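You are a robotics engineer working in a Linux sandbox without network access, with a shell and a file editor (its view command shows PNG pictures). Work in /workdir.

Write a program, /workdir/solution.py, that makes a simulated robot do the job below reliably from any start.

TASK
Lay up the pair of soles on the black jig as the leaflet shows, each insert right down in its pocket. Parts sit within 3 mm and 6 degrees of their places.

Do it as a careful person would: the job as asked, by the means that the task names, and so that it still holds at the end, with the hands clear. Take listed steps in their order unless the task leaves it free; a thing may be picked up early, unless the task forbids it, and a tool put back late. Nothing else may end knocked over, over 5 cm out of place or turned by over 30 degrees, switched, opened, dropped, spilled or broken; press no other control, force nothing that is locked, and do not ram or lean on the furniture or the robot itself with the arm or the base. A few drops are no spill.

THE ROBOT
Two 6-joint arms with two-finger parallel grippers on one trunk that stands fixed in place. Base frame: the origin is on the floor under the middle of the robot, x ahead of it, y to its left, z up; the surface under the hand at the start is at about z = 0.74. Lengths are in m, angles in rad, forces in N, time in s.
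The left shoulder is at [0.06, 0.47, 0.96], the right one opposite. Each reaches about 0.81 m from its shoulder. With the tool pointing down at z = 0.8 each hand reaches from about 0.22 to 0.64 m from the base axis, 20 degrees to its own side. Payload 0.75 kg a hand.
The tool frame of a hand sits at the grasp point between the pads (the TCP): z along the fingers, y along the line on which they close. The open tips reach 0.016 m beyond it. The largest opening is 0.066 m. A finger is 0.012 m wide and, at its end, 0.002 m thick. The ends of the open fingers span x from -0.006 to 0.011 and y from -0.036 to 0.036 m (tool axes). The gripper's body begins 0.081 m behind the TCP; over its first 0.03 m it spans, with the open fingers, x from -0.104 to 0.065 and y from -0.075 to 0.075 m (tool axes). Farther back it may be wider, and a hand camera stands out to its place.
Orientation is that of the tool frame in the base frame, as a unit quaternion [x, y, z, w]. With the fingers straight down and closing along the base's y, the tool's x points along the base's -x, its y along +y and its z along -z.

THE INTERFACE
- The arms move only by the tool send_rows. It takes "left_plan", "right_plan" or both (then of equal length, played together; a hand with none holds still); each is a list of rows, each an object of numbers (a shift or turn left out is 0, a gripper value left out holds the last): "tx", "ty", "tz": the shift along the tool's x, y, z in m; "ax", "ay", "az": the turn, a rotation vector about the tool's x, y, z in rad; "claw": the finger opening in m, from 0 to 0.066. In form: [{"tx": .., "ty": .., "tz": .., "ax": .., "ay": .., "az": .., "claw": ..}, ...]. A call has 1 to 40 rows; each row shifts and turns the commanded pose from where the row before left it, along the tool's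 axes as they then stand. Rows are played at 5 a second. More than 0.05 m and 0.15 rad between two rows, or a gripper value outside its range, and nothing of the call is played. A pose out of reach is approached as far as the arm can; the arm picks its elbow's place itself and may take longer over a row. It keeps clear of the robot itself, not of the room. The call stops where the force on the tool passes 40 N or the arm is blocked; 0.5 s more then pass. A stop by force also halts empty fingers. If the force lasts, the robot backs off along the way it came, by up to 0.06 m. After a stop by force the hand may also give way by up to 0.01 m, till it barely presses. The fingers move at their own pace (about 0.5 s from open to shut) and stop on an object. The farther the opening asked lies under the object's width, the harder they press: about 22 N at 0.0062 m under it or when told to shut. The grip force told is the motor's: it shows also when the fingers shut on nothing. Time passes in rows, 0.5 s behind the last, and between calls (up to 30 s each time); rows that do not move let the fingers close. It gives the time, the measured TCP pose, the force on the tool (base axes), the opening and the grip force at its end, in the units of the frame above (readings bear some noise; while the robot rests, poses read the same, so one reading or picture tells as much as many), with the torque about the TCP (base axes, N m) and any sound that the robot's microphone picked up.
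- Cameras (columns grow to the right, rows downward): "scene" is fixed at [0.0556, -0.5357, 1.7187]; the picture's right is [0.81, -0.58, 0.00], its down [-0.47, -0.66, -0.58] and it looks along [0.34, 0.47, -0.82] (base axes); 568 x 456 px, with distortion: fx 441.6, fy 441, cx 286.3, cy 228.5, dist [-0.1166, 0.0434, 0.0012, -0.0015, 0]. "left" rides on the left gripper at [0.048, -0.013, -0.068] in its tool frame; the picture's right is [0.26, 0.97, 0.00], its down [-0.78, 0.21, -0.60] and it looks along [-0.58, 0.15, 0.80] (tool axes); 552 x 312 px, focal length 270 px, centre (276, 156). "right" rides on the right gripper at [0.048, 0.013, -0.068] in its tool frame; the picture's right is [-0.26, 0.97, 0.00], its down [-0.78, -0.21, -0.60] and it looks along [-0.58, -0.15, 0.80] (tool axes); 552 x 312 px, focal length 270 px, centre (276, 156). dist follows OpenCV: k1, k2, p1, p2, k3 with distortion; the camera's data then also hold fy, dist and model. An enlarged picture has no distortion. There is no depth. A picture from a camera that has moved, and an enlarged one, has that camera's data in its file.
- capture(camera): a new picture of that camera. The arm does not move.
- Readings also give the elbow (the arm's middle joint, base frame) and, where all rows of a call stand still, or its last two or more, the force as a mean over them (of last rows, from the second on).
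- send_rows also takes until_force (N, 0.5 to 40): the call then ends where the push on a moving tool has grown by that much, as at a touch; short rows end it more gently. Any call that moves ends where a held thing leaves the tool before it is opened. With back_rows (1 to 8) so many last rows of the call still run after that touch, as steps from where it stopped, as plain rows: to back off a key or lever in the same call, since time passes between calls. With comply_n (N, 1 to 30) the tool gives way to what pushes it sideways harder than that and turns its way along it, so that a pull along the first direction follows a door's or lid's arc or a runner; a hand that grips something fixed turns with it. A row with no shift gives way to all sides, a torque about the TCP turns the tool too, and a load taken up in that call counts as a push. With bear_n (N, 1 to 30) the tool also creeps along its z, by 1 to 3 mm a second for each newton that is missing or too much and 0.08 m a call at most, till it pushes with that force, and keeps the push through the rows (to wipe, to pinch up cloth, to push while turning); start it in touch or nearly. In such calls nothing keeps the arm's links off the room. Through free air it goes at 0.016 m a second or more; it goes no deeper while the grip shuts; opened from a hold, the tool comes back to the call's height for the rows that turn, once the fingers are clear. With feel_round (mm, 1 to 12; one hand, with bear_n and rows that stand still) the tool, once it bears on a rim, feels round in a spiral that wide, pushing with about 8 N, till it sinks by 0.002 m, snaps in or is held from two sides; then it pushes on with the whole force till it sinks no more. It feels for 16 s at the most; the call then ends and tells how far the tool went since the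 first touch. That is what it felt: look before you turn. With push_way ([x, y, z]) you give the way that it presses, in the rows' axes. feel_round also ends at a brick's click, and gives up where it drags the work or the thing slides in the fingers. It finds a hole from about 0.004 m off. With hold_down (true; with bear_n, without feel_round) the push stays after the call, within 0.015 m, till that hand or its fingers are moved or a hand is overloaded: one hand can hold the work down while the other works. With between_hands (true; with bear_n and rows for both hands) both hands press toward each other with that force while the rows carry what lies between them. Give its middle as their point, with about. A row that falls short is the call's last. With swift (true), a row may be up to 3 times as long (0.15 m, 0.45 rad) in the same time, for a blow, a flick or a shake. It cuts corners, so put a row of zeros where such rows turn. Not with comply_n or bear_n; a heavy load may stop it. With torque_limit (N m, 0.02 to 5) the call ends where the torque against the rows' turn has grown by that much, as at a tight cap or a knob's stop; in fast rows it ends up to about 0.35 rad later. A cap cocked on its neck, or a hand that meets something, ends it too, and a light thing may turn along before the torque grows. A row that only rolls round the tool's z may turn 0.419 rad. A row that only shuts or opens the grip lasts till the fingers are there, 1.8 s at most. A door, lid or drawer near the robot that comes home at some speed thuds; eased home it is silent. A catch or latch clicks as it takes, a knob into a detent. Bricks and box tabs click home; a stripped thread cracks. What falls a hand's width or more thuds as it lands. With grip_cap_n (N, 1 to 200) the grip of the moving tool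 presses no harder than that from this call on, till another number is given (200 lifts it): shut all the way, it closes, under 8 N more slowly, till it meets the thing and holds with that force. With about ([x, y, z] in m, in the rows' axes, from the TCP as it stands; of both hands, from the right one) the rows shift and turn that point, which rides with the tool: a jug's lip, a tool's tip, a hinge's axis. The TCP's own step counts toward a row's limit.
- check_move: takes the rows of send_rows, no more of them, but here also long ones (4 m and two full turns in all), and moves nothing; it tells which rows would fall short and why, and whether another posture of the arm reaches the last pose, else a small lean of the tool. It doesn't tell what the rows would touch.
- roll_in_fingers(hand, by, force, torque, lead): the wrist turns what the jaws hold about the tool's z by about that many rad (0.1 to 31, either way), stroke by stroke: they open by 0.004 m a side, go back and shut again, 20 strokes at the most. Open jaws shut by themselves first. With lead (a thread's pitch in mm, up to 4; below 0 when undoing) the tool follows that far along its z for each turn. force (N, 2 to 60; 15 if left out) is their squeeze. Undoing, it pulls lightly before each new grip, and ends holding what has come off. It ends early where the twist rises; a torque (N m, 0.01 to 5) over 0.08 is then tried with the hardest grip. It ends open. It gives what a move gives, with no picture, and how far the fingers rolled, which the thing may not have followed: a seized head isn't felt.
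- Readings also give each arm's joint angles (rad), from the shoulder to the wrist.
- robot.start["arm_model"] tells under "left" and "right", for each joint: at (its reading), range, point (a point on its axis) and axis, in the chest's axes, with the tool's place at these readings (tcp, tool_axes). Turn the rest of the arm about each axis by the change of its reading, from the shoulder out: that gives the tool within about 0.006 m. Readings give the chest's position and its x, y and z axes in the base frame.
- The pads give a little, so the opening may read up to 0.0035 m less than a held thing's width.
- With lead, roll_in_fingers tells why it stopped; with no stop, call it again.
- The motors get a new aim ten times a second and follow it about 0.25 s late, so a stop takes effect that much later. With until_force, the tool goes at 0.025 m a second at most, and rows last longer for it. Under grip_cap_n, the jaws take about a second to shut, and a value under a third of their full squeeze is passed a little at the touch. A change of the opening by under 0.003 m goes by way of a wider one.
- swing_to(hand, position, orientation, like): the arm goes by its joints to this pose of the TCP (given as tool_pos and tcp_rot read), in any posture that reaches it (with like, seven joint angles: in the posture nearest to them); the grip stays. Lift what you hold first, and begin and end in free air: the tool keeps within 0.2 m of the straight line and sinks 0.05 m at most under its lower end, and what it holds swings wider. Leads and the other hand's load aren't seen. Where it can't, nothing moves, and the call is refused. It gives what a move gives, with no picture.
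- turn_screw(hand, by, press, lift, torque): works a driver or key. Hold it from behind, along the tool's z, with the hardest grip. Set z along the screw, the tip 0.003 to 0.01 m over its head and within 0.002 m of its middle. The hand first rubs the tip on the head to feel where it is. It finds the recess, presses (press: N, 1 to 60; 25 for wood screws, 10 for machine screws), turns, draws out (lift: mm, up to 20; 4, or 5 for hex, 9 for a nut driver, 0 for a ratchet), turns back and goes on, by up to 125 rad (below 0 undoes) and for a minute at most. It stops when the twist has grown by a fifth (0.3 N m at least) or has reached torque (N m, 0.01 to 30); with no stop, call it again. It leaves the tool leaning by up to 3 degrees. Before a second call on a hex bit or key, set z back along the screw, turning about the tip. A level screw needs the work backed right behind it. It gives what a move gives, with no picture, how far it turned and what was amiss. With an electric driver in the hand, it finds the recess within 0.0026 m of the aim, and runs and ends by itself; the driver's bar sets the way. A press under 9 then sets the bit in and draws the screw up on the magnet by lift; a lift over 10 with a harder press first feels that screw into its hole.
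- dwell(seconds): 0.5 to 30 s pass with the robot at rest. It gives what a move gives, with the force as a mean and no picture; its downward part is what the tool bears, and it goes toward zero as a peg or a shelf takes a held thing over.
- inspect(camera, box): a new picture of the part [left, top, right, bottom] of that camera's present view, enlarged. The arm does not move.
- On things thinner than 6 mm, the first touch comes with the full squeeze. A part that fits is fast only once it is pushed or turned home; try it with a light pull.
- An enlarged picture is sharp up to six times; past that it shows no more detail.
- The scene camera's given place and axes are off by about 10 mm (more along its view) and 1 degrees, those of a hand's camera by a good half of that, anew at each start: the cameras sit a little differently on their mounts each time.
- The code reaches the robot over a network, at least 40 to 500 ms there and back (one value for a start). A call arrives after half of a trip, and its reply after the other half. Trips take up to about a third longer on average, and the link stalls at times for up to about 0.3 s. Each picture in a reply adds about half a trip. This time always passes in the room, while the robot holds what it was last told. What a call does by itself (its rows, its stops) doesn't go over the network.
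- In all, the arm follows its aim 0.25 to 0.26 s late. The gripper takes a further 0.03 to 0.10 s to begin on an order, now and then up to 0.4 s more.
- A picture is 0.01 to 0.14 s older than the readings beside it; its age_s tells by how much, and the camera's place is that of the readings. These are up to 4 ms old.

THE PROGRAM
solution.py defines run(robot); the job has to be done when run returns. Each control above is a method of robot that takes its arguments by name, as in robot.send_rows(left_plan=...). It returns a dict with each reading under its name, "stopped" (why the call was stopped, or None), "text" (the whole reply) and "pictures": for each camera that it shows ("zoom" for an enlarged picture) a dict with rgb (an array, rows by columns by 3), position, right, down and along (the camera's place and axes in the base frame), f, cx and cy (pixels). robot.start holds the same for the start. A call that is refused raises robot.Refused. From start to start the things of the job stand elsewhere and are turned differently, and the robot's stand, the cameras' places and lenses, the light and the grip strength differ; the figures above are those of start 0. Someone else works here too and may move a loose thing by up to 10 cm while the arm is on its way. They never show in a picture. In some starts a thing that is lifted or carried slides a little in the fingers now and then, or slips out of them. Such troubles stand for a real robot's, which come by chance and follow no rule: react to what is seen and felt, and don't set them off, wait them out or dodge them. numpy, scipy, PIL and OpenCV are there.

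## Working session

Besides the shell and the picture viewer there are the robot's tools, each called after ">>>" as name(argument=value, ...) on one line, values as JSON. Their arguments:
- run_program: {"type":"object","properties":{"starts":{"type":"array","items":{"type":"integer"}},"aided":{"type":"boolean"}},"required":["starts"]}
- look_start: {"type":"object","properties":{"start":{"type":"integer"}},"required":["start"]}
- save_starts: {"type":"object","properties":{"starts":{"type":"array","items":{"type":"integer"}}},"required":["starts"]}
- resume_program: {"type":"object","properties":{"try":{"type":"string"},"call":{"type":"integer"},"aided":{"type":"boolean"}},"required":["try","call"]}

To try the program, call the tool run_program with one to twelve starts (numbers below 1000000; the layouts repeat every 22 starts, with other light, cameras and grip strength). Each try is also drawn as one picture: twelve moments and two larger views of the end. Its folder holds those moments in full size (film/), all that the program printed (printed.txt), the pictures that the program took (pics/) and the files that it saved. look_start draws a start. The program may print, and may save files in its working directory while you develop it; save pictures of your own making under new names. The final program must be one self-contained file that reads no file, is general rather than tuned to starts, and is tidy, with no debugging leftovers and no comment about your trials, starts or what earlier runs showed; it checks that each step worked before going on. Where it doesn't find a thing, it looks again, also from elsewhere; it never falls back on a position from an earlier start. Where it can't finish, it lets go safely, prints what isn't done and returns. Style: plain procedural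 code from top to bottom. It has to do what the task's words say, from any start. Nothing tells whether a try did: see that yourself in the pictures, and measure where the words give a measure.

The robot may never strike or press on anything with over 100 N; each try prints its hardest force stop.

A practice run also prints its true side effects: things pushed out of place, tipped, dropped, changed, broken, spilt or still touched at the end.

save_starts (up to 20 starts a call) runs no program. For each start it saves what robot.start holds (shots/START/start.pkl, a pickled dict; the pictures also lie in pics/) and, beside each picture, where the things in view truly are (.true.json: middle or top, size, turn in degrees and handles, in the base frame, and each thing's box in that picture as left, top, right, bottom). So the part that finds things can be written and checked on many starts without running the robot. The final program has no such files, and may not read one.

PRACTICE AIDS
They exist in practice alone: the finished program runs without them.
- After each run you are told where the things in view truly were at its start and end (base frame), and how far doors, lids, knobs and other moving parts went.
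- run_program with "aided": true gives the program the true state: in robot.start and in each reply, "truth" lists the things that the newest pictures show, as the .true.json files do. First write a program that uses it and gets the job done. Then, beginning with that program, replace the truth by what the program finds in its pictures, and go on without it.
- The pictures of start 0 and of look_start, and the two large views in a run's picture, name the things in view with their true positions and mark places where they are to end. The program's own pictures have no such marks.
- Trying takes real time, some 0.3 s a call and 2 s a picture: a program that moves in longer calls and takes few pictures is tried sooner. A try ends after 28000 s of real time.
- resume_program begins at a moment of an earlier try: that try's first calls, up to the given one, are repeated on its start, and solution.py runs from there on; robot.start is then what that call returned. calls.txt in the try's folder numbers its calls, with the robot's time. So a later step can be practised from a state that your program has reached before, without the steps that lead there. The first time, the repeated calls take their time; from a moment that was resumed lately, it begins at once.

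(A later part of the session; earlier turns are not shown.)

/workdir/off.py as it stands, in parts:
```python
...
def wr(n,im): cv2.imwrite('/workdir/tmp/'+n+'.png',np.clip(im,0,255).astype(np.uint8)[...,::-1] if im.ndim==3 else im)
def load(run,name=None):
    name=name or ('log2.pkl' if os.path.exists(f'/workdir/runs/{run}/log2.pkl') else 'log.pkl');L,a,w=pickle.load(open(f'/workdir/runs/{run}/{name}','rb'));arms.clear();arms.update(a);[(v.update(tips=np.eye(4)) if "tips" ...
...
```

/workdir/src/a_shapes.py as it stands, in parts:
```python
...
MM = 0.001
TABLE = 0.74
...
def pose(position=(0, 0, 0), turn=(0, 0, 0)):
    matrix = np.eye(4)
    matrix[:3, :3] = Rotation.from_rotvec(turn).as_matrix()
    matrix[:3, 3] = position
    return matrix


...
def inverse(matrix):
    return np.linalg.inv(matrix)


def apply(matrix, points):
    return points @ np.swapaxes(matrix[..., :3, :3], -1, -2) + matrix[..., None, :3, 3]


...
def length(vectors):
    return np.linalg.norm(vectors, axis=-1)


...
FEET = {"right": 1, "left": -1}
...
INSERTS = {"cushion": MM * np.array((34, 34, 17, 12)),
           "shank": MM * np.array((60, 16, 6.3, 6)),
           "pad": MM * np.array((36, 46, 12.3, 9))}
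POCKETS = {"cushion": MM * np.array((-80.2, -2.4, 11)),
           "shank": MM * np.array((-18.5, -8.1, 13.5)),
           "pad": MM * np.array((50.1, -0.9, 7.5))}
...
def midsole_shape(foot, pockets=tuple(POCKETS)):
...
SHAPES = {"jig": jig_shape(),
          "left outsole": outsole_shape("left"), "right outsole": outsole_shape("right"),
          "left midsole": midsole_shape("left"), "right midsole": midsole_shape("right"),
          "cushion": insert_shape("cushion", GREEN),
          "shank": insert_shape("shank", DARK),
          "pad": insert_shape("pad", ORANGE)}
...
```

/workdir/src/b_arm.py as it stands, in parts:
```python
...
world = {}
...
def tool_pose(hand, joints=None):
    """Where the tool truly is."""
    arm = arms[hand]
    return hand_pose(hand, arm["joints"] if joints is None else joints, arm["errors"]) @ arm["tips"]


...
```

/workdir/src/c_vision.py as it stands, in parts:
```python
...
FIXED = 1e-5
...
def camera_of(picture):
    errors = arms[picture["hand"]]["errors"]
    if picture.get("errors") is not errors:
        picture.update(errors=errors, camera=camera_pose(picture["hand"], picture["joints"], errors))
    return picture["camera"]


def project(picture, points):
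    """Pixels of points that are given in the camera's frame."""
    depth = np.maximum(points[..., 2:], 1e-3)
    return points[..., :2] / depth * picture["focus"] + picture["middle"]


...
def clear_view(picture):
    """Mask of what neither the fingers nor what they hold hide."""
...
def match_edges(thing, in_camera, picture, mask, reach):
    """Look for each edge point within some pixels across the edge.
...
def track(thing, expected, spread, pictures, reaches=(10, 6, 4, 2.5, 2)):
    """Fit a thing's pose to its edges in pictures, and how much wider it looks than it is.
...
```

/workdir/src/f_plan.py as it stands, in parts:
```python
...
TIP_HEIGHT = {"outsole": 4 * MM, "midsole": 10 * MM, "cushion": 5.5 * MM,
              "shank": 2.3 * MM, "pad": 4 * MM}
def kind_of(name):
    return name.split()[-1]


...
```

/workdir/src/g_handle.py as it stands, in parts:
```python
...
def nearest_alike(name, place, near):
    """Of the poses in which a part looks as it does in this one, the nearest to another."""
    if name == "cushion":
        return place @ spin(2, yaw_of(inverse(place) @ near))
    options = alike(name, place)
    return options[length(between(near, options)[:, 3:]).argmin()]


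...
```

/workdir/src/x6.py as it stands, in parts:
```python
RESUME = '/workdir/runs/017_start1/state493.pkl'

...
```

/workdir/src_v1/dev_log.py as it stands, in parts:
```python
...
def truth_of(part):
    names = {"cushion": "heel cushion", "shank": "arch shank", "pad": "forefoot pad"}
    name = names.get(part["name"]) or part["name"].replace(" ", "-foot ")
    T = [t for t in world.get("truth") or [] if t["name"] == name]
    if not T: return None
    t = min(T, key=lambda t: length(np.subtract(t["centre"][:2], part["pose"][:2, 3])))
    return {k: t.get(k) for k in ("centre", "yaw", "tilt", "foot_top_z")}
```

```bash
cd /workdir; cut -d' ' -f2- runs/020_start1/notes.txt; cut -d' ' -f2- runs/020_start3/notes.txt | head -32
```

```text
left 0.45 0.01 0.42 method 0
  0 [  2.7  -1.0   8.2] [  2.7  -1.0   8.2] rot [ -7.1  -1.1   4.6] then [  2.1  -0.8   5.7] lag [ -3.7   6.1  16.8   7.3 -15.0  -7.8]
  1 [ -0.1  -0.7  -1.1] [ -0.1  -0.7  -1.1] rot [ -7.1  -1.1   4.6] then [ -0.2  -0.5  -2.0] lag [ -2.8   3.0  19.1   7.2 -14.5  -6.9]
  2 [ -0.4   0.1  -1.4] [ -0.4   0.1  -1.4] rot [ -7.1  -1.1   4.6] then [ -0.8  -0.0  -1.6] lag [ -2.3   2.1  16.0   6.1 -11.0  -4.4]
  3 [  0.1   0.9   0.5] [  0.1   0.9   0.5] rot [ -9.1  -3.0   4.2] then [ -0.1   0.9  -0.0] lag [ -3.2   7.5   6.5   4.0  -4.3  -2.3]
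left 0.45 0.01 0.42 method 1
  0 [  2.6  -2.2   7.1] [  2.1  -0.9   3.9] rot [-10.7  -5.4  12.0] then [  1.8  -0.8   4.4] lag [ -1.7   2.9   6.5  -0.9  -1.3  11.1]
  1 [  1.5  -0.5   2.4] [ -0.0   0.6  -2.2] rot [ -2.5  -1.1  11.7] then [  0.8  -1.0   1.4] lag [ -2.1  -4.6  14.8   0.7 -10.5   6.0]
  2 [  2.0  -1.4   4.5] [  1.7  -0.5   2.3] rot [ -9.9  -5.0   8.1] then [  1.3  -0.6   4.0] lag [ -4.7   0.1  12.6   1.3  -2.7   2.2]
  3 [  0.1  -1.4   3.1] [ -1.2   0.3  -0.8] rot [ -3.2  -3.0   5.4] then [ -1.1  -0.9   1.8] lag [ -2.7  -1.2  12.9   0.6  -7.9  -0.5]
left 0.51 0.01 0.52 method 0
  0 [  1.6   0.2  -4.5] [  1.6   0.2  -4.5] rot [  4.3  10.6   7.3] then [  2.1  -0.6  -1.5] lag [ -3.4 -23.0  34.1  11.0 -19.7  -8.6]
  1 [  0.1   0.3   0.0] [  0.1   0.3   0.0] rot [  1.8   6.3   8.8] then [  0.4  -0.3   4.9] lag [ -3.1 -18.3  23.1   5.5 -11.0  -0.7]
  2 [ -1.1   1.4  -6.5] [ -1.1   1.4  -6.5] rot [ 10.6  16.5   7.0] then [ -0.6   0.4  -1.1] lag [ -4.1 -28.7  24.8  10.5 -13.4  -6.6]
  3 [  0.1  -0.2  -1.3] [  0.1  -0.2  -1.3] rot [ 14.4  17.0   8.0] then [  0.7  -1.3   2.5] lag [ -3.4 -35.8  34.8   9.1 -20.0  -7.1]
left 0.51 0.01 0.52 method 1
  0 [  1.3   2.1 -11.3] [  0.9   1.8 -11.9] rot [  9.0  14.5  12.8] then [  1.0   1.6  -8.1] lag [ -3.6 -32.7  29.2   7.7 -14.4   0.9]
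  1 [ -0.0   2.0  -3.4] [ -0.1   1.7  -2.7] rot [ 11.0  14.5  13.3] then [ -0.0   0.7   2.9] lag [ -4.9 -29.2  12.8   3.5  -4.2   6.5]
  2 [  0.2  -1.2   2.0] [  0.2  -1.2   2.4] rot [  9.0  16.5  12.8] then [  0.7  -1.8   8.2] lag [ -4.8 -31.2  25.9   9.1 -13.3   0.2]
  3 [  0.4   1.0   1.2] [ -0.1   0.5   0.2] rot [ 14.4  12.6   8.0] then [ -0.0  -0.8   4.8] lag [ -3.7 -28.5  19.7   2.9 -10.9  -1.4]
left 0.4 -0.11 0.52 method 0
  0 [  5.0  -0.4   6.2] [  5.0  -0.4   6.2] rot [ -6.5  -6.6   2.7] then [  5.1  -0.7   6.4] lag [ -6.0   1.0  16.3   0.1  -8.0  -4.9]
  1 [  0.7  -1.3   0.9] [  0.7  -1.3   0.9] rot [ -8.5  -6.3   1.3] then [  0.5  -1.1   1.3] lag [ -6.6  -3.1  27.3   3.7 -13.1  -9.1]
  2 [ -0.9   0.3   0.4] [ -0.9   0.3   0.4] rot [ -8.5  -6.3   1.3] then [ -1.5   1.1  -2.6] lag [ -5.5   1.4  19.8   2.6 -10.2  -7.1]
  3 [  0.6  -0.3  -0.3] [  0.6  -0.3  -0.3] rot [ -9.8  -7.8   3.3] then [  0.3   0.1  -0.3] lag [ -5.6  -0.8  22.4   0.2  -9.0  -4.0]
left 0.4 -0.11 0.52 method 1
  0 [  5.6  -1.1   6.6] [  5.5  -0.2   4.2] rot [ -7.7  -5.5   8.7] then [  5.6  -0.6   5.9] lag [ -6.4  -2.4  16.1  -2.4  -4.6   2.9]
  1 [ -0.7  -1.7   2.3] [ -1.0   0.1  -2.0] rot [ -0.2  -2.1  12.0] then [ -1.1  -0.6  -0.3] lag [ -4.2  -8.3  23.7  -5.8 -15.1   8.8]
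  2 [  1.0  -1.2   3.9] [ -0.7   0.5  -0.3] rot [  0.8  -2.6   8.5] then [ -0.7   0.4  -0.0] lag [ -3.9  -5.0  16.3  -5.1 -11.2   5.5]
  3 [  1.0  -2.1   4.3] [  1.2  -1.1   1.7] rot [ -4.3  -3.9  16.3] then [  1.0  -1.0   2.6] lag [ -3.9  -7.6  25.6  -8.7 -13.8  15.2]
right 0.45 -0.11 0.42 method 0
  0 [  3.1   0.9   5.3] [  3.1   0.9   5.3] rot [  0.4  -7.4  -2.0] then [  3.2   1.0   5.3] lag [  1.5   3.6  12.0   2.2 -10.9   2.7]
  1 [  0.7  -0.8  -0.5] [  0.7  -0.8  -0.5] rot [  0.8  -7.4  -3.9] then [  0.9  -0.5  -0.3] lag [  3.6   3.2  11.0   2.5  -9.2   1.9]
  2 [ -0.0   0.3  -0.3] [ -0.0   0.3  -0.3] rot [  0.8  -7.4  -3.9] then [ -0.2   0.5  -1.2] lag [  3.2   2.0  12.1   2.7  -9.3   1.4]
  3 [  0.3   0.5  -1.3] [  0.3   0.5  -1.3] rot [ -1.1  -5.4  -4.3] then [  0.3   0.6   0.2] lag [  3.0  -3.3  17.5   1.0 -12.1   3.0]
right 0.45 -0.11 0.42 method 1
  0 [  4.8   0.1   4.8] [  4.7   0.0   3.5] rot [  0.4  -5.4  -2.0] then [  4.0  -0.4   3.6] lag [  5.8  -1.1  14.5  -0.4  -8.0   7.8]
  1 [ -0.0   0.3   1.7] [  0.4   0.2   0.4] rot [ -0.8 -11.3   3.9] then [ -0.4  -0.1   0.9] lag [  4.9   0.3  11.6   7.9  -3.7   6.2]
  2 [ -0.0   1.3   0.4] [ -0.7   1.0  -0.8] rot [ -2.0  -7.4  -0.4] then [ -0.4   1.0   1.0] lag [  2.8  -3.9  17.7   3.5 -10.3   4.7]
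  3 [  0.1  -0.8   1.1] [ -0.2  -0.8   0.5] rot [ -3.6  -7.4   7.4] then [ -0.2  -0.4   0.8] lag [  4.0  -0.2  12.7   3.0  -7.0  13.6]
right 0.51 -0.11 0.52 method 0
  0 [  4.2   0.2   4.5] [  4.2   0.2   4.5] rot [  2.4  -5.8  -1.4] then [  3.9   0.4   4.6] lag [  4.6   0.5  14.2  -3.0  -6.7   9.0]
  1 [  0.0   0.4  -0.0] [  0.0   0.4  -0.0] rot [  2.4  -5.8  -1.4] then [ -0.1   0.6   0.1] lag [  4.1  -0.0  15.4  -3.4  -7.5   9.2]
  2 [  0.3  -0.2   0.3] [  0.3  -0.2   0.3] rot [  2.4  -5.8  -1.4] then [  0.0  -0.2  -1.1] lag [  4.8   0.4  15.9  -4.1  -7.9  10.7]
  3 [  1.2  -0.3   1.1] [  1.2  -0.3   1.1] rot [  2.4  -5.8  -1.4] then [  0.9  -0.2   0.7] lag [  7.0   0.5  19.8  -7.3 -10.4  16.4]
right 0.51 -0.11 0.52 method 1
  0 [  5.5   0.4   5.2] [  5.6   0.5   3.6] rot [  1.0  -8.3  -3.9] then [  5.6   0.7   3.9] lag [  4.9  -5.4  21.3   1.1  -8.9   5.3]
  1 [ -0.3   0.4   2.1] [ -0.8   0.6   0.1] rot [  3.4  -5.8   3.0] then [ -1.2   0.7   0.4] lag [  5.1  -2.5  17.2  -4.9  -3.7  14.3]
  2 [  0.7  -1.3   1.9] [ -0.2  -1.5  -0.9] rot [  1.0  -5.8  -3.9] then [  0.4  -1.1   1.3] lag [  5.4  -2.9  14.4   0.1  -5.9   4.9]
  3 [  0.9   1.3   2.0] [ -0.1   1.0   0.1] rot [  1.4  -5.8   2.4] then [ -0.2   0.8   2.0] lag [  4.9  -3.2  15.4  -2.1  -3.5  11.6]
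right 0.4 0.009999999999999995 0.52 method 0
  0 [  6.3   0.1   4.1] [  6.3   0.1   4.1] rot [ -2.9 -11.8  -0.6] then [  6.5   0.5   5.2] lag [  6.3  -1.7  17.7  13.6 -11.6  -1.1]
  1 [  0.9   0.7   0.2] [  0.9   0.7   0.2] rot [ -0.2  -9.3  -7.1] then [ -0.9   0.6  -0.4] lag [  7.1  -3.9  22.7  12.8 -14.0  -7.0]
  2 [ -1.0  -0.7  -0.7] [ -1.0  -0.7  -0.7] rot [ -2.1  -6.5  -4.1] then [ -1.2  -0.6  -0.6] lag [  7.2  -2.8  19.0   6.8 -14.3   0.5]
  3 [  0.4   0.8   0.2] [  0.4   0.8   0.2] rot [ -2.1  -6.5  -4.1] then [  0.0   1.0   1.4] lag [  7.0  -5.0  24.1   6.5 -17.2   0.6]
right 0.4 0.009999999999999995 0.52 method 1
  0 [  6.1   0.4   4.7] [  5.2   0.2   3.2] rot [ -2.2  -4.4   0.1] then [  4.9   0.0   2.9] lag [  6.8  -2.9  17.9  -0.3 -14.0   9.1]
  1 [  1.6   0.0   1.1] [ -0.3   0.6   0.2] rot [ -2.2  -4.4   0.1] then [ -0.7  -0.0  -0.7] lag [  5.7  -3.1  19.3   0.4 -15.3   7.6]
  2 [  2.1  -0.1   1.7] [  0.5   0.8   0.2] rot [ -5.5  -8.7   3.3] then [  0.2   0.3   0.7] lag [  4.3  -5.5  24.8   8.4 -18.8   4.9]
  3 [  0.6   0.2   0.4] [ -0.0  -1.3  -0.9] rot [ -9.8  -8.7   2.6] then [ -0.6  -0.9  -0.8] lag [  4.8  -5.3  22.0  13.1 -20.0   1.8]
left 0.45 0.01 0.42 method 0
  0 [  1.3  -2.9   5.1] [  1.3  -2.9   5.1] rot [-10.6  -1.1   1.8] then [  0.8  -2.3   5.6] lag [ -0.5   1.1  15.5   7.2  -6.4  -3.9]
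  1 [  0.2   1.4   0.2] [  0.2   1.4   0.2] rot [ -9.1   0.9   4.2] then [  0.0   1.8   1.7] lag [ -2.3   4.1  11.2   8.4  -7.4  -4.3]
  2 [ -0.1  -0.0   1.3] [ -0.1  -0.0   1.3] rot [-11.0  -1.1   3.8] then [  0.1  -0.4   0.9] lag [ -2.0   8.2   7.1   7.1  -5.0  -2.9]
  3 [  1.2  -0.3  -0.3] [  1.2  -0.3  -0.3] rot [-11.0  -1.1   3.8] then [  0.1   0.2  -0.9] lag [ -3.5   4.0  14.3   8.2  -7.2  -5.9]
left 0.45 0.01 0.42 method 1
  0 [  1.8  -2.3   6.3] [  1.4  -1.3   3.3] rot [ -9.9  -1.1   8.1] then [  1.4  -1.5   5.1] lag [ -1.6   1.6   8.3   4.3  -2.7   4.4]
  1 [  0.1   0.1   3.6] [ -0.6   1.0  -0.5] rot [ -4.0  -1.1   9.4] then [  0.2  -0.3   1.2] lag [ -0.6   1.8   6.2   0.9  -6.8   6.5]
  2 [  0.3  -1.4   3.2] [  0.1  -1.1   2.0] rot [ -9.9  -3.0   8.1] then [ -0.3  -0.8   1.2] lag [ -0.3   5.4   5.6   2.2  -3.5   6.3]
  3 [  1.2  -0.6   1.2] [  1.3  -0.5   0.6] rot [-11.9  -5.0   7.7] then [  1.4  -1.1   2.0] lag [ -1.6   3.6  10.7   2.1  -3.5   4.5]
left 0.51 0.01 0.52 method 0
  0 [  2.0  -2.7   6.7] [  2.0  -2.7   6.7] rot [ -9.8  -0.0   5.7] then [  1.3  -1.8   4.7] lag [ -1.1  -4.5  32.0  10.5 -18.9  -7.3]
  1 [  0.1   0.7   0.1] [  0.1   0.7   0.1] rot [-11.2  -0.0   3.2] then [  0.0   0.7  -0.3] lag [ -2.5   2.0  19.5  11.0 -10.6  -8.1]
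  2 [ -0.9  -0.0  -2.5] [ -0.9  -0.0  -2.5] rot [ -8.8   2.4   1.8] then [ -0.4  -0.4  -0.1] lag [ -1.5  -1.1  18.0  11.3  -9.2  -8.0]
  3 [  0.5   0.2   2.3] [  0.5   0.2   2.3] rot [-11.2  -0.0   3.2] then [ -0.4   1.0  -1.2] lag [ -2.1   3.6  15.7  10.2  -8.8  -6.4]
left 0.51 0.01 0.52 method 1
  0 [  3.5  -0.6   8.0] [  2.6  -0.6   4.7] rot [-12.2   2.4   7.1] then [  2.2  -1.2   6.5] lag [ -5.0   0.4  16.1  12.0  -7.2  -4.7]
  1 [ -0.1  -1.3   3.2] [ -0.7   0.0  -1.2] rot [ -8.4   4.3   8.1] then [ -0.4  -0.5   1.4] lag [ -3.7  -2.6  18.8  11.7 -11.7  -4.5]
  2 [  1.5  -1.6   2.4] [  0.6   0.1  -1.0] rot [ -4.0   4.3   7.2] then [  0.3   0.4  -0.5] lag [ -3.9  -8.9  27.8  10.7 -17.1  -8.2]
  3 [  1.7  -1.5   3.0] [  1.0  -1.8   1.4] rot [-12.2   2.4   7.1] then [  0.6  -1.5   2.8] lag [ -4.5 -11.0  36.1  14.3 -15.1  -8.9]
left 0.4 -0.11 0.52 method 0
  0 [  4.5  -1.9   8.5] [  4.5  -1.9   8.5] rot [ -7.4  -4.1   2.0] then [  4.8  -1.8   6.6] lag [ -4.9  -1.7  30.0   4.3 -19.3  -7.2]
  1 [  0.5   0.6  -3.4] [  0.5   0.6  -3.4] rot [ -4.2  -0.7   4.6] then [  0.5   0.2  -1.0] lag [ -6.2  -7.2  30.9   5.5 -19.3  -6.4]
  2 [ -0.9   0.9  -1.2] [ -0.9   0.9  -1.2] rot [  0.1  -0.7   5.3] then [ -0.6   0.4  -0.3] lag [ -4.9  -5.9  25.3   1.4 -19.1  -2.6]
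  3 [  1.9  -1.0   2.7] [  1.9  -1.0   2.7] rot [ -5.5  -2.3   6.5] then [  1.5  -1.1   3.4] lag [ -7.1  -7.4  35.7   4.0 -22.1  -4.9]
left 0.4 -0.11 0.52 method 1
  0 [  4.7  -1.3   7.5] [  4.3  -1.3   5.5] rot [ -6.9   0.5   7.6] then [  4.1  -0.7   3.9] lag [ -5.3  -5.2  27.6   5.0 -16.7  -1.0]
  1 [  0.4  -1.4   2.3] [ -0.3   0.3  -2.4] rot [ -3.0  -1.4   6.8] then [ -0.0   0.1   0.9] lag [ -4.2  -7.6  24.8   0.3 -14.2   0.9]
  2 [  1.4  -1.4   3.7] [  1.1  -0.0   0.5] rot [ -5.4   0.4  10.6] then [  1.3  -0.5   4.3] lag [ -6.0  -9.1  29.2   2.4 -15.9   2.4]
  3 [  0.3   1.2   3.4] [  0.0   1.6   1.7] rot [ -4.9   0.2   8.9] then [ -1.5   2.1   0.3] lag [ -7.6   0.8  15.6   3.8 -12.1  -1.4]
right 0.45 -0.11 0.42 method 0
  0 [  3.4  -1.3   4.3] [  3.4  -1.3   4.3] rot [ -7.4 -11.3  -3.6] then [  3.3  -0.4   3.4] lag [  1.7   3.2   7.4  14.2 -12.2  -5.8]
```

```bash
cd /workdir && cat mont.py && cat > t16.py <<'EOF'
from off import *
ims=[]
for run,ns in (('017_start0',(345,375,406)),('017_start1',(493,529,580))):
    L=load(run)
    for a,b in zip(ns,ns[1:]):
        P=[p for p in L if a<p['n']<=b and p['tag']=='check'][:2]
        for p in P:
            part=min([q for q in p['parts'] if q['name']=='shank' and q['pose'] is not None],key=lambda q:length(q['pose'][:3,3]-tool_pose(p['hand'],p['joints'])[:3,3]))
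            u=project(p,apply(inverse(camera_of(p)),part['pose'][None,:3,3]))[0].astype(int)
            im=np.pad(p['rgb'],((100,100),(100,100),(0,0)))[u[1]+20:u[1]+180,u[0]+20:u[0]+180]
            im=cv2.resize(im,None,fx=2.4,fy=2.4,interpolation=cv2.INTER_CUBIC)
            cv2.putText(im,f"{run} {p['n']}",(3,18),0,.6,(255,0,0),2);ims.append(im)
            print(run,p['n'],[(t['name'],t['centre'],t['yaw'],t['tilt'],t['size']) for t in p['truth'] if 'shank' in t['name'] and 'rest' not in t['name'] or 'mid' in t['name']])
wr('a',np.vstack([np.hstack(ims[:4]),np.hstack(ims[4:])]))
EOF
python t16.py
```

```text
import sys, cv2, numpy as np
def mont(ims, cols, scale=1.0):
    ims=[cv2.resize(i,None,fx=scale,fy=scale,interpolation=cv2.INTER_AREA if scale<1 else cv2.INTER_CUBIC) for i in ims]
    h=max(i.shape[0] for i in ims); w=max(i.shape[1] for i in ims)
    rows=(len(ims)+cols-1)//cols
    o=np.zeros((rows*h,cols*w,3),np.uint8)
    for k,i in enumerate(ims):
        if i.ndim==2: i=np.dstack([i]*3)
        o[k//cols*h:k//cols*h+i.shape[0],k%cols*w:k%cols*w+i.shape[1]]=i
    return o
if __name__=='__main__':
    out,cols,scale=sys.argv[1],int(sys.argv[2]),float(sys.argv[3])
    ims=[]
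    for f in sys.argv[4:]:
        i=cv2.imread(f); cv2.putText(i,'/'.join(f.split('/')[-3::2])[-30:],(3,14),0,0.45,(0,0,255),1); ims.append(i)
    cv2.imwrite(out,mont(ims,cols,scale))
017_start0 373 [('left-foot midsole', [0.482, 0.011, 0.768], 0.0, 0, [0.221, 0.074, 0.023]), ('arch shank', [0.466, -0.117, 0.775], -1.0, 4, [0.06, 0.016, 0.006]), ('right-foot midsole', [0.482, -0.11, 0.768], 0.0, 0, [0.221, 0.074, 0.023]), ('arch shank', [0.272, 0.129, 0.743], 101.0, 0, [0.06, 0.016, 0.006])]
017_start0 375 [('left-foot midsole', [0.482, 0.011, 0.768], 0.0, 0, [0.221, 0.074, 0.023]), ('arch shank', [0.466, -0.117, 0.775], -1.0, 4, [0.06, 0.016, 0.006]), ('right-foot midsole', [0.482, -0.11, 0.768], 0.0, 0, [0.221, 0.074, 0.023]), ('arch shank', [0.272, 0.129, 0.743], 101.0, 0, [0.06, 0.016, 0.006])]
017_start0 404 [('left-foot midsole', [0.482, 0.011, 0.768], 0.0, 0, [0.221, 0.074, 0.023]), ('arch shank', [0.466, -0.117, 0.775], -1.0, 4, [0.06, 0.016, 0.006]), ('right-foot midsole', [0.482, -0.11, 0.768], 0.0, 0, [0.221, 0.074, 0.023]), ('arch shank', [0.463, 0.019, 0.773], 0.0, 0, [0.06, 0.016, 0.006])]
017_start0 406 [('left-foot midsole', [0.482, 0.011, 0.768], 0.0, 0, [0.221, 0.074, 0.023]), ('arch shank', [0.466, -0.117, 0.775], -1.0, 4, [0.06, 0.016, 0.006]), ('right-foot midsole', [0.482, -0.11, 0.768], 0.0, 0, [0.221, 0.074, 0.023]), ('arch shank', [0.463, 0.019, 0.773], 0.0, 0, [0.06, 0.016, 0.006])]
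017_start1 527 [('left-foot midsole', [0.48, 0.011, 0.768], 1.0, 0, [0.221, 0.074, 0.023]), ('arch shank', [0.461, -0.119, 0.773], 0.0, 0, [0.06, 0.016, 0.006]), ('right-foot midsole', [0.48, -0.112, 0.768], 0.0, 0, [0.221, 0.074, 0.023]), ('arch shank', [0.312, -0.195, 0.743], 81.0, 0, [0.06, 0.016, 0.006])]
017_start1 529 [('left-foot midsole', [0.48, 0.011, 0.768], 1.0, 0, [0.221, 0.074, 0.023]), ('arch shank', [0.461, -0.119, 0.773], 0.0, 0, [0.06, 0.016, 0.006]), ('right-foot midsole', [0.48, -0.112, 0.768], 0.0, 0, [0.221, 0.074, 0.023]), ('arch shank', [0.312, -0.195, 0.743], 81.0, 0, [0.06, 0.016, 0.006])]
017_start1 568 [('left-foot midsole', [0.481, 0.01, 0.768], 0.0, 0, [0.221, 0.074, 0.023]), ('arch shank', [0.461, -0.119, 0.773], 0.0, 0, [0.06, 0.016, 0.006]), ('right-foot midsole', [0.48, -0.112, 0.768], 0.0, 0, [0.221, 0.074, 0.023]), ('arch shank', [0.463, 0.019, 0.775], -176.0, 24, [0.06, 0.016, 0.006])]
017_start1 570 [('left-foot midsole', [0.481, 0.01, 0.768], 0.0, 0, [0.221, 0.074, 0.023]), ('arch shank', [0.461, -0.119, 0.773], 0.0, 0, [0.06, 0.016, 0.006]), ('right-foot midsole', [0.48, -0.112, 0.768], 0.0, 0, [0.221, 0.074, 0.023]), ('arch shank', [0.463, 0.019, 0.775], -176.0, 24, [0.06, 0.016, 0.006])]
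```

View /workdir/tmp/a.png

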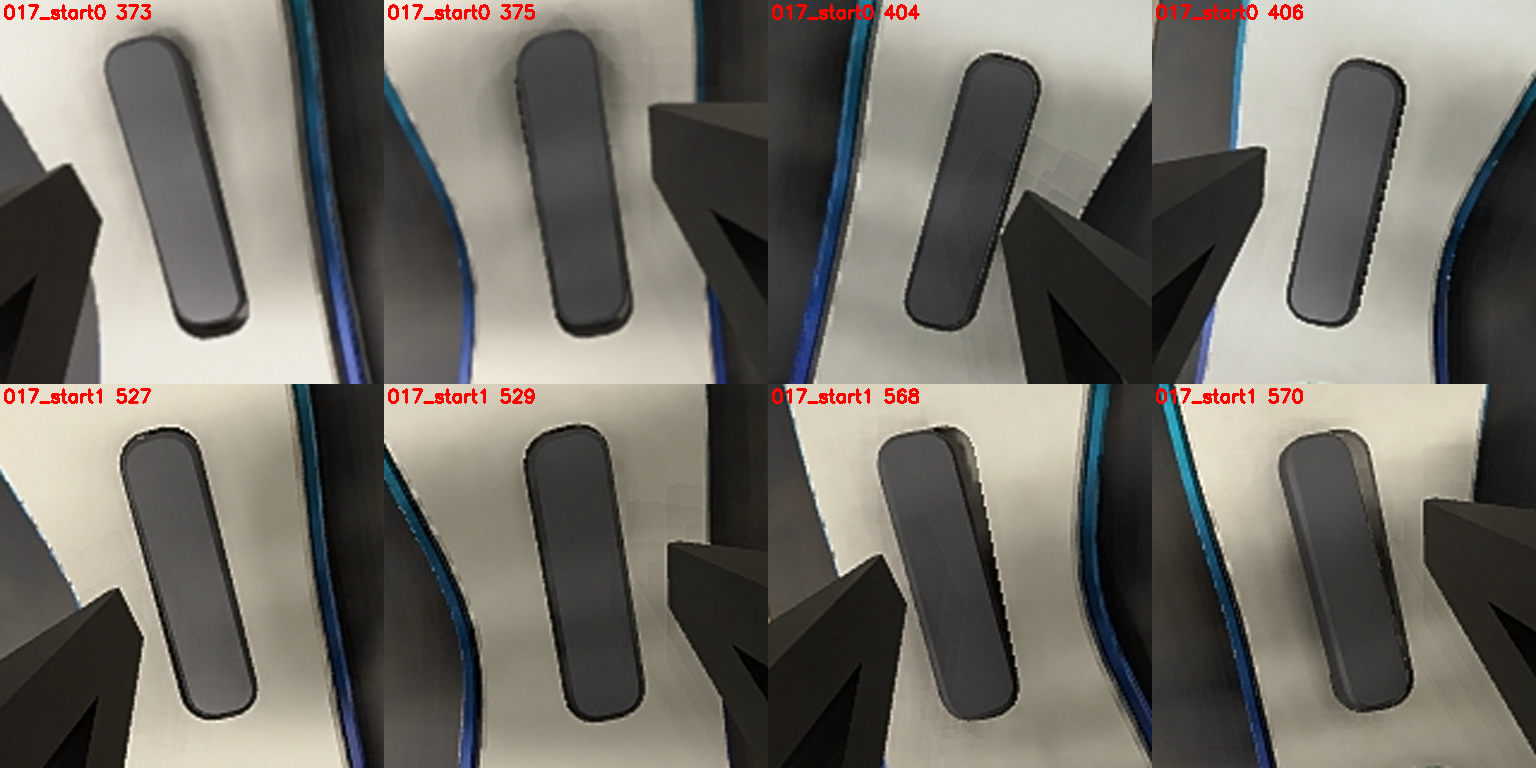

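```bash
cd /workdir && cat > t17.py <<'EOF'
from off import *
import copy
def overhang(name, foot, place, pictures, laid):
    thing, base = SHAPES[name], None
    out = []
    for picture in pictures:
        mid = laid["midsole", foot]
        fit = track(midsole_shape(foot, [k for k in POCKETS if k != name and (k, foot) not in laid]), mid["pose"], np.array((0.002, 0.002, 0.0002, 0.001, 0.001, 0.01, FIXED)), [picture], (8, 5, 3, 2))
        seat = nearest_alike(name, fit["pose"] @ pose(POCKETS[name] * (1, FEET[foot], 1)), place)
        in_camera = inverse(camera_of(picture)) @ seat
        points, pixels, across, in_view, found = match_edges(thing, in_camera, picture, clear_view(picture), 14)
        outward = np.cross(thing["along"], (0, 0, -1)) * -1
        here, further = (project(picture, apply(in_camera, points + k * MM * outward)) for k in (0, 1))
        o = np.sum((pixels - here) * across, 1) / np.sum((further - here) * across, 1)
        out.append(np.where(found, o, np.nan))
    return np.array(out), outward
if __name__ == "__main__":
  for run in sys.argv[1:]:
    L=load(run)
    states=sorted(glob.glob(f'runs/{run}/state*.pkl'),key=lambda s:int(s.split('state')[-1][:-4]))
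    P=[p for p in L if p['tag']=='check']
    for a,b in zip(P[::2],P[1::2]):
        st=[s for s in states if int(s.split('state')[-1][:-4])<a['n']][-1]
        laid=pickle.load(open(st,'rb'))[1]['laid']
        if len(laid)<4: continue
        kind,foot=list(itertools.product(TIP_HEIGHT,FEET))[len(laid)]
        place=laid['midsole',foot]['pose']@pose(POCKETS[kind]*(1,FEET[foot],1))
        o,outward=overhang(kind,foot,place,[a,b],laid)
        m=np.nanmean(o,0); m=np.where(np.isnan(m),0,m)
        sm=ndimage.median_filter(m,5,mode='wrap')
        i=sm.argmax()
        t=truth_=min([t for t in b['truth'] if t['name'].endswith(kind)],key=lambda t:length(np.subtract(t['centre'][:2],place[:2,3])))
        print(run,a['n'],kind,foot,'max %.1f min %.1f'%(sm.max(),sm.min()),'at',np.round(SHAPES[kind]['outline'][i]*1000),'found %.2f'%np.mean(~np.isnan(o)),'tilt',t['tilt'],t['centre'][2])
        print('    ',' '.join('%4.1f'%v for v in sm[::2]))
EOF
python t17.py 017_start0 017_start1 2>&1 | grep -v Warn
```

```text
017_start0 313 cushion right max 0.5 min -1.3 at [ 7. 16.] found 0.91 tilt 0 0.773
     -0.0  0.1  0.2  0.3  0.5  0.5  0.4  0.3  0.2  0.0 -0.2 -0.5 -0.6 -0.8 -1.0 -1.1 -1.1 -1.3 -1.3 -1.3 -1.0 -0.6 -0.4 -0.2
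017_start0 343 cushion left max 0.4 min -0.9 at [10. 13.] found 0.90 tilt 0 0.773
      0.2  0.2  0.4  0.4  0.3  0.3  0.2  0.0 -0.0 -0.2 -0.3 -0.4 -0.7 -0.9 -0.9 -0.9 -0.9 -0.9 -0.9 -0.8 -0.6 -0.2 -0.1  0.0
017_start0 373 shank right max 2.7 min 0.4 at [30.  2.] found 1.00 tilt 4 0.775
      2.7  1.9  1.2  1.1  1.0  1.0  1.0  1.0  1.0  1.0  1.1  1.2  1.2  0.8  0.4  0.4  0.5  0.5  0.5  0.6  0.6  0.7  1.0  2.4
017_start0 404 shank left max 1.0 min 0.5 at [-29.  -5.] found 0.94 tilt 0 0.773
      0.8  0.8  0.8  0.7  0.7  0.7  0.7  0.6  0.6  0.5  0.5  0.8  0.9  1.0  1.0  1.0  0.8  0.7  0.8  0.8  0.7  0.7  0.7  0.7
017_start0 435 pad right max 0.7 min -0.8 at [13. 21.] found 0.78 tilt 0 0.768
      0.0  0.3  0.7  0.7  0.7  0.5  0.5  0.4  0.1 -0.1 -0.1 -0.1 -0.2 -0.4 -0.7 -0.7 -0.6 -0.6 -0.4 -0.2 -0.1  0.0  0.0 -0.0
017_start0 465 pad left max 0.4 min -0.2 at [-2. 23.] found 0.74 tilt 0 0.768
     -0.1 -0.0  0.1  0.2  0.4  0.4  0.2  0.2  0.2  0.2  0.2  0.2 -0.0 -0.0 -0.1 -0.1 -0.2 -0.2 -0.2 -0.1 -0.1 -0.1 -0.1 -0.1
017_start1 437 cushion right max 0.3 min -0.3 at [16.  4.] found 0.89 tilt 0 0.773
      0.2  0.3  0.2  0.1  0.1  0.0 -0.1 -0.1 -0.2 -0.3 -0.3 -0.2 -0.2 -0.2 -0.3 -0.3 -0.2 -0.2 -0.1 -0.0  0.1  0.2  0.2  0.2
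017_start1 491 cushion left max 0.7 min -0.8 at [  7. -16.] found 0.88 tilt 0 0.773
      0.3  0.0 -0.2 -0.3 -0.5 -0.5 -0.6 -0.8 -0.8 -0.8 -0.7 -0.7 -0.4 -0.3 -0.0  0.2  0.3  0.3  0.5  0.7  0.7  0.7  0.5  0.4
017_start1 527 shank right max 1.2 min 0.6 at [-28.   6.] found 1.00 tilt 0 0.773
      0.8  0.8  0.8  0.9  0.9  0.9  0.9  0.9  0.9  1.0  1.1  1.2  1.0  0.9  0.6  0.6  0.6  0.6  0.6  0.6  0.6  0.7  0.7  0.8
017_start1 568 shank left max 3.4 min 0.5 at [25.  8.] found 1.00 tilt 24 0.775
      0.5  3.0  3.4  3.2  2.9  2.5  1.7  1.4  1.4  1.1  1.1  1.2  1.3  1.1  0.8  0.8  0.8  0.8  0.8  0.8  0.8  0.9  0.8  0.5
```

```bash
cd /workdir && cat > t18.py <<'EOF'
from off import *
NM={"cushion": "heel cushion", "shank": "arch shank", "pad": "forefoot pad"}
def tname(n): return NM.get(n) or n.replace(" ","-foot ")
def true_jig(L):
    r=[t['centre'] for p in L for t in (p['truth'] or []) if t['name']=='shank rest']
    return pose((np.median([c[0] for c in r])+0.182,-0.05,TABLE))
if __name__=="__main__":
  rows={}
  for run in sys.argv[1:]:
    L=load(run); TJ=true_jig(L); G=TJ@inverse(world['jig'])
    for p,q in zip(L,L[1:]):
        if p['tag']=='insert' and q['tag']=='insert' and q['load']:
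            name=q['load']['name']
            held=G@tool_pose(p['hand'],p['joints'])@inverse(q['load']['grip'])
            c=apply(held,np.array([[-0.45*MM*(name not in INSERTS),0,{"outsole":0.0095,"midsole":0.0115}.get(kind_of(name)) or INSERTS[name][3]/2]]))[0]
            T=[t for t in p['truth'] if t['name']==tname(name)]
            if not T: continue
            t=min(T,key=lambda t:length(np.subtract(t['centre'],c)))
            rows.setdefault((run,name,p['hand']),[]).append((c-t['centre'])*1000)
  for k,v in rows.items(): print(k,len(v),np.round(np.mean(v,0),1),np.round(np.std(v,0),1))
EOF
python t18.py 017_start0 017_start1 017_start3 019_start1 2>&1 | tail -40; python - <<'EOF'
import json,glob
f=sorted(glob.glob('/workdir/shots/0/pics/*scene.true.json'))[0]
d=json.load(open(f)); print(str(d)[:1800])
EOF
```

```text
('017_start0', 'right outsole', 'right') 3 [-1.7  0.9  0.4] [0.2 0.4 0.1]
('017_start0', 'left outsole', 'left') 1 [-1.4 -0.5 -0.3] [0. 0. 0.]
('017_start0', 'right midsole', 'right') 1 [-1.1  0.2 -0.3] [0. 0. 0.]
('017_start0', 'left midsole', 'right') 1 [-1.7  0.  -1.2] [0. 0. 0.]
('017_start0', 'cushion', 'right') 1 [-1.2  1.   0. ] [0. 0. 0.]
('017_start0', 'cushion', 'left') 1 [-1.   0.1 -0.8] [0. 0. 0.]
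('017_start0', 'shank', 'right') 1 [-1.   0.3 -1.3] [0. 0. 0.]
('017_start0', 'shank', 'left') 1 [-0.7 -0.1 -2.2] [0. 0. 0.]
('017_start0', 'pad', 'right') 2 [-1.7 -0.  -0.7] [0.2 0.  0.2]
('017_start1', 'right outsole', 'right') 2 [-0.6  1.3  0.6] [0.1 0.  0.3]
('017_start1', 'left outsole', 'left') 11 [-1.2 -0.8  0.4] [0.4 0.3 0.3]
('017_start1', 'right midsole', 'right') 1 [-0.8  1.1  0. ] [0. 0. 0.]
('017_start1', 'left midsole', 'right') 4 [-1.5 -0.9 -0.2] [0.1 0.3 0.5]
('017_start1', 'cushion', 'left') 5 [-1.3  0.  -1.2] [0.3 0.2 0.6]
('017_start1', 'shank', 'right') 5 [-1.2  0.2 -0.4] [0.5 0.3 0.8]
('017_start3', 'right outsole', 'right') 28 [-1.8  1.1  0.1] [0.5 0.3 0.3]
('019_start1', 'shank', 'right') 23 [-0.8 -0.1  0.3] [0.9 0.6 0.8]
{'time_s': 0.0, 'things': [{'name': 'left-foot outsole', 'centre': [0.561, 0.161, 0.749], 'size': [0.228, 0.081, 0.019], 'yaw': -1.0, 'tilt': 0, 'foot_top_z': [0.74, 0.759], 'box': [298, 158, 322, 182]}, {'name': 'left-foot midsole', 'centre': [0.531, -0.276, 0.752], 'size': [0.221, 0.074, 0.023], 'yaw': -165.0, 'tilt': 0, 'foot_top_z': [0.74, 0.763], 'box': [354, 256, 414, 326]}, {'name': 'heel cushion', 'centre': [0.321, 0.274, 0.746], 'size': [0.034, 0.034, 0.012], 'yaw': -67.0, 'tilt': 0, 'foot_top_z': [0.74, 0.752], 'box': [191, 187, 203, 198]}, {'name': 'arch shank', 'centre': [0.49, -0.068, 0.755], 'size': [0.06, 0.016, 0.006], 'yaw': 89.0, 'tilt': 0, 'foot_top_z': [0.752, 0.758], 'box': [313, 234, 327, 250]}, {'name': 'forefoot pad', 'centre': [0.372, -0.249, 0.744], 'size': [0.036, 0.046, 0.009], 'yaw': -166.0, 'tilt': 0, 'foot_top_z': [0.74, 0.749], 'box': [317, 311, 338, 331]}, {'name': 'right-foot outsole', 'centre': [0.518, 0.391, 0.749], 'size': [0.228, 0.081, 0.019], 'yaw': -86.0, 'tilt': 0, 'foot_top_z': [0.74, 0.759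], 'box': [207, 117, 260, 162]}, {'name': 'right-foot midsole', 'centre': [0.571, -0.419, 0.752], 'size': [0.221, 0.074, 0.023], 'yaw': 7.0, 'tilt': 0, 'foot_top_z': [0.74, 0.763], 'box': [404, 292, 469, 364]}, {'name': 'heel cushion', 'centre': [0.359, 0.118, 0.746], 'size': [0.034, 0.034, 0.012], 'yaw': 68.0, 'tilt': 0, 'foot_top_z': [0.74, 0.752], 'box': [231, 215, 244, 228]}, {'name': 'arch shank', 'centre': [0.272, 0.129, 0.743], 'size': [0.06, 0.016, 0.006], 'yaw': 101.0, 'tilt': 0, 'foot_top_z': [0.74, 0.746], 'box': [199, 228, 217, 243]}, {'name': 'forefoot pad', 'centre': [0.282, -0.259, 0.744], 'size': [0.036, 0.046, 0.009], 'yaw': -33.0, 'tilt': 0, 'foot_top_z': [0.74, 0.749]}, {'name': 'shank rest', 'centre': [0.298, 0.01, 0.745],
```

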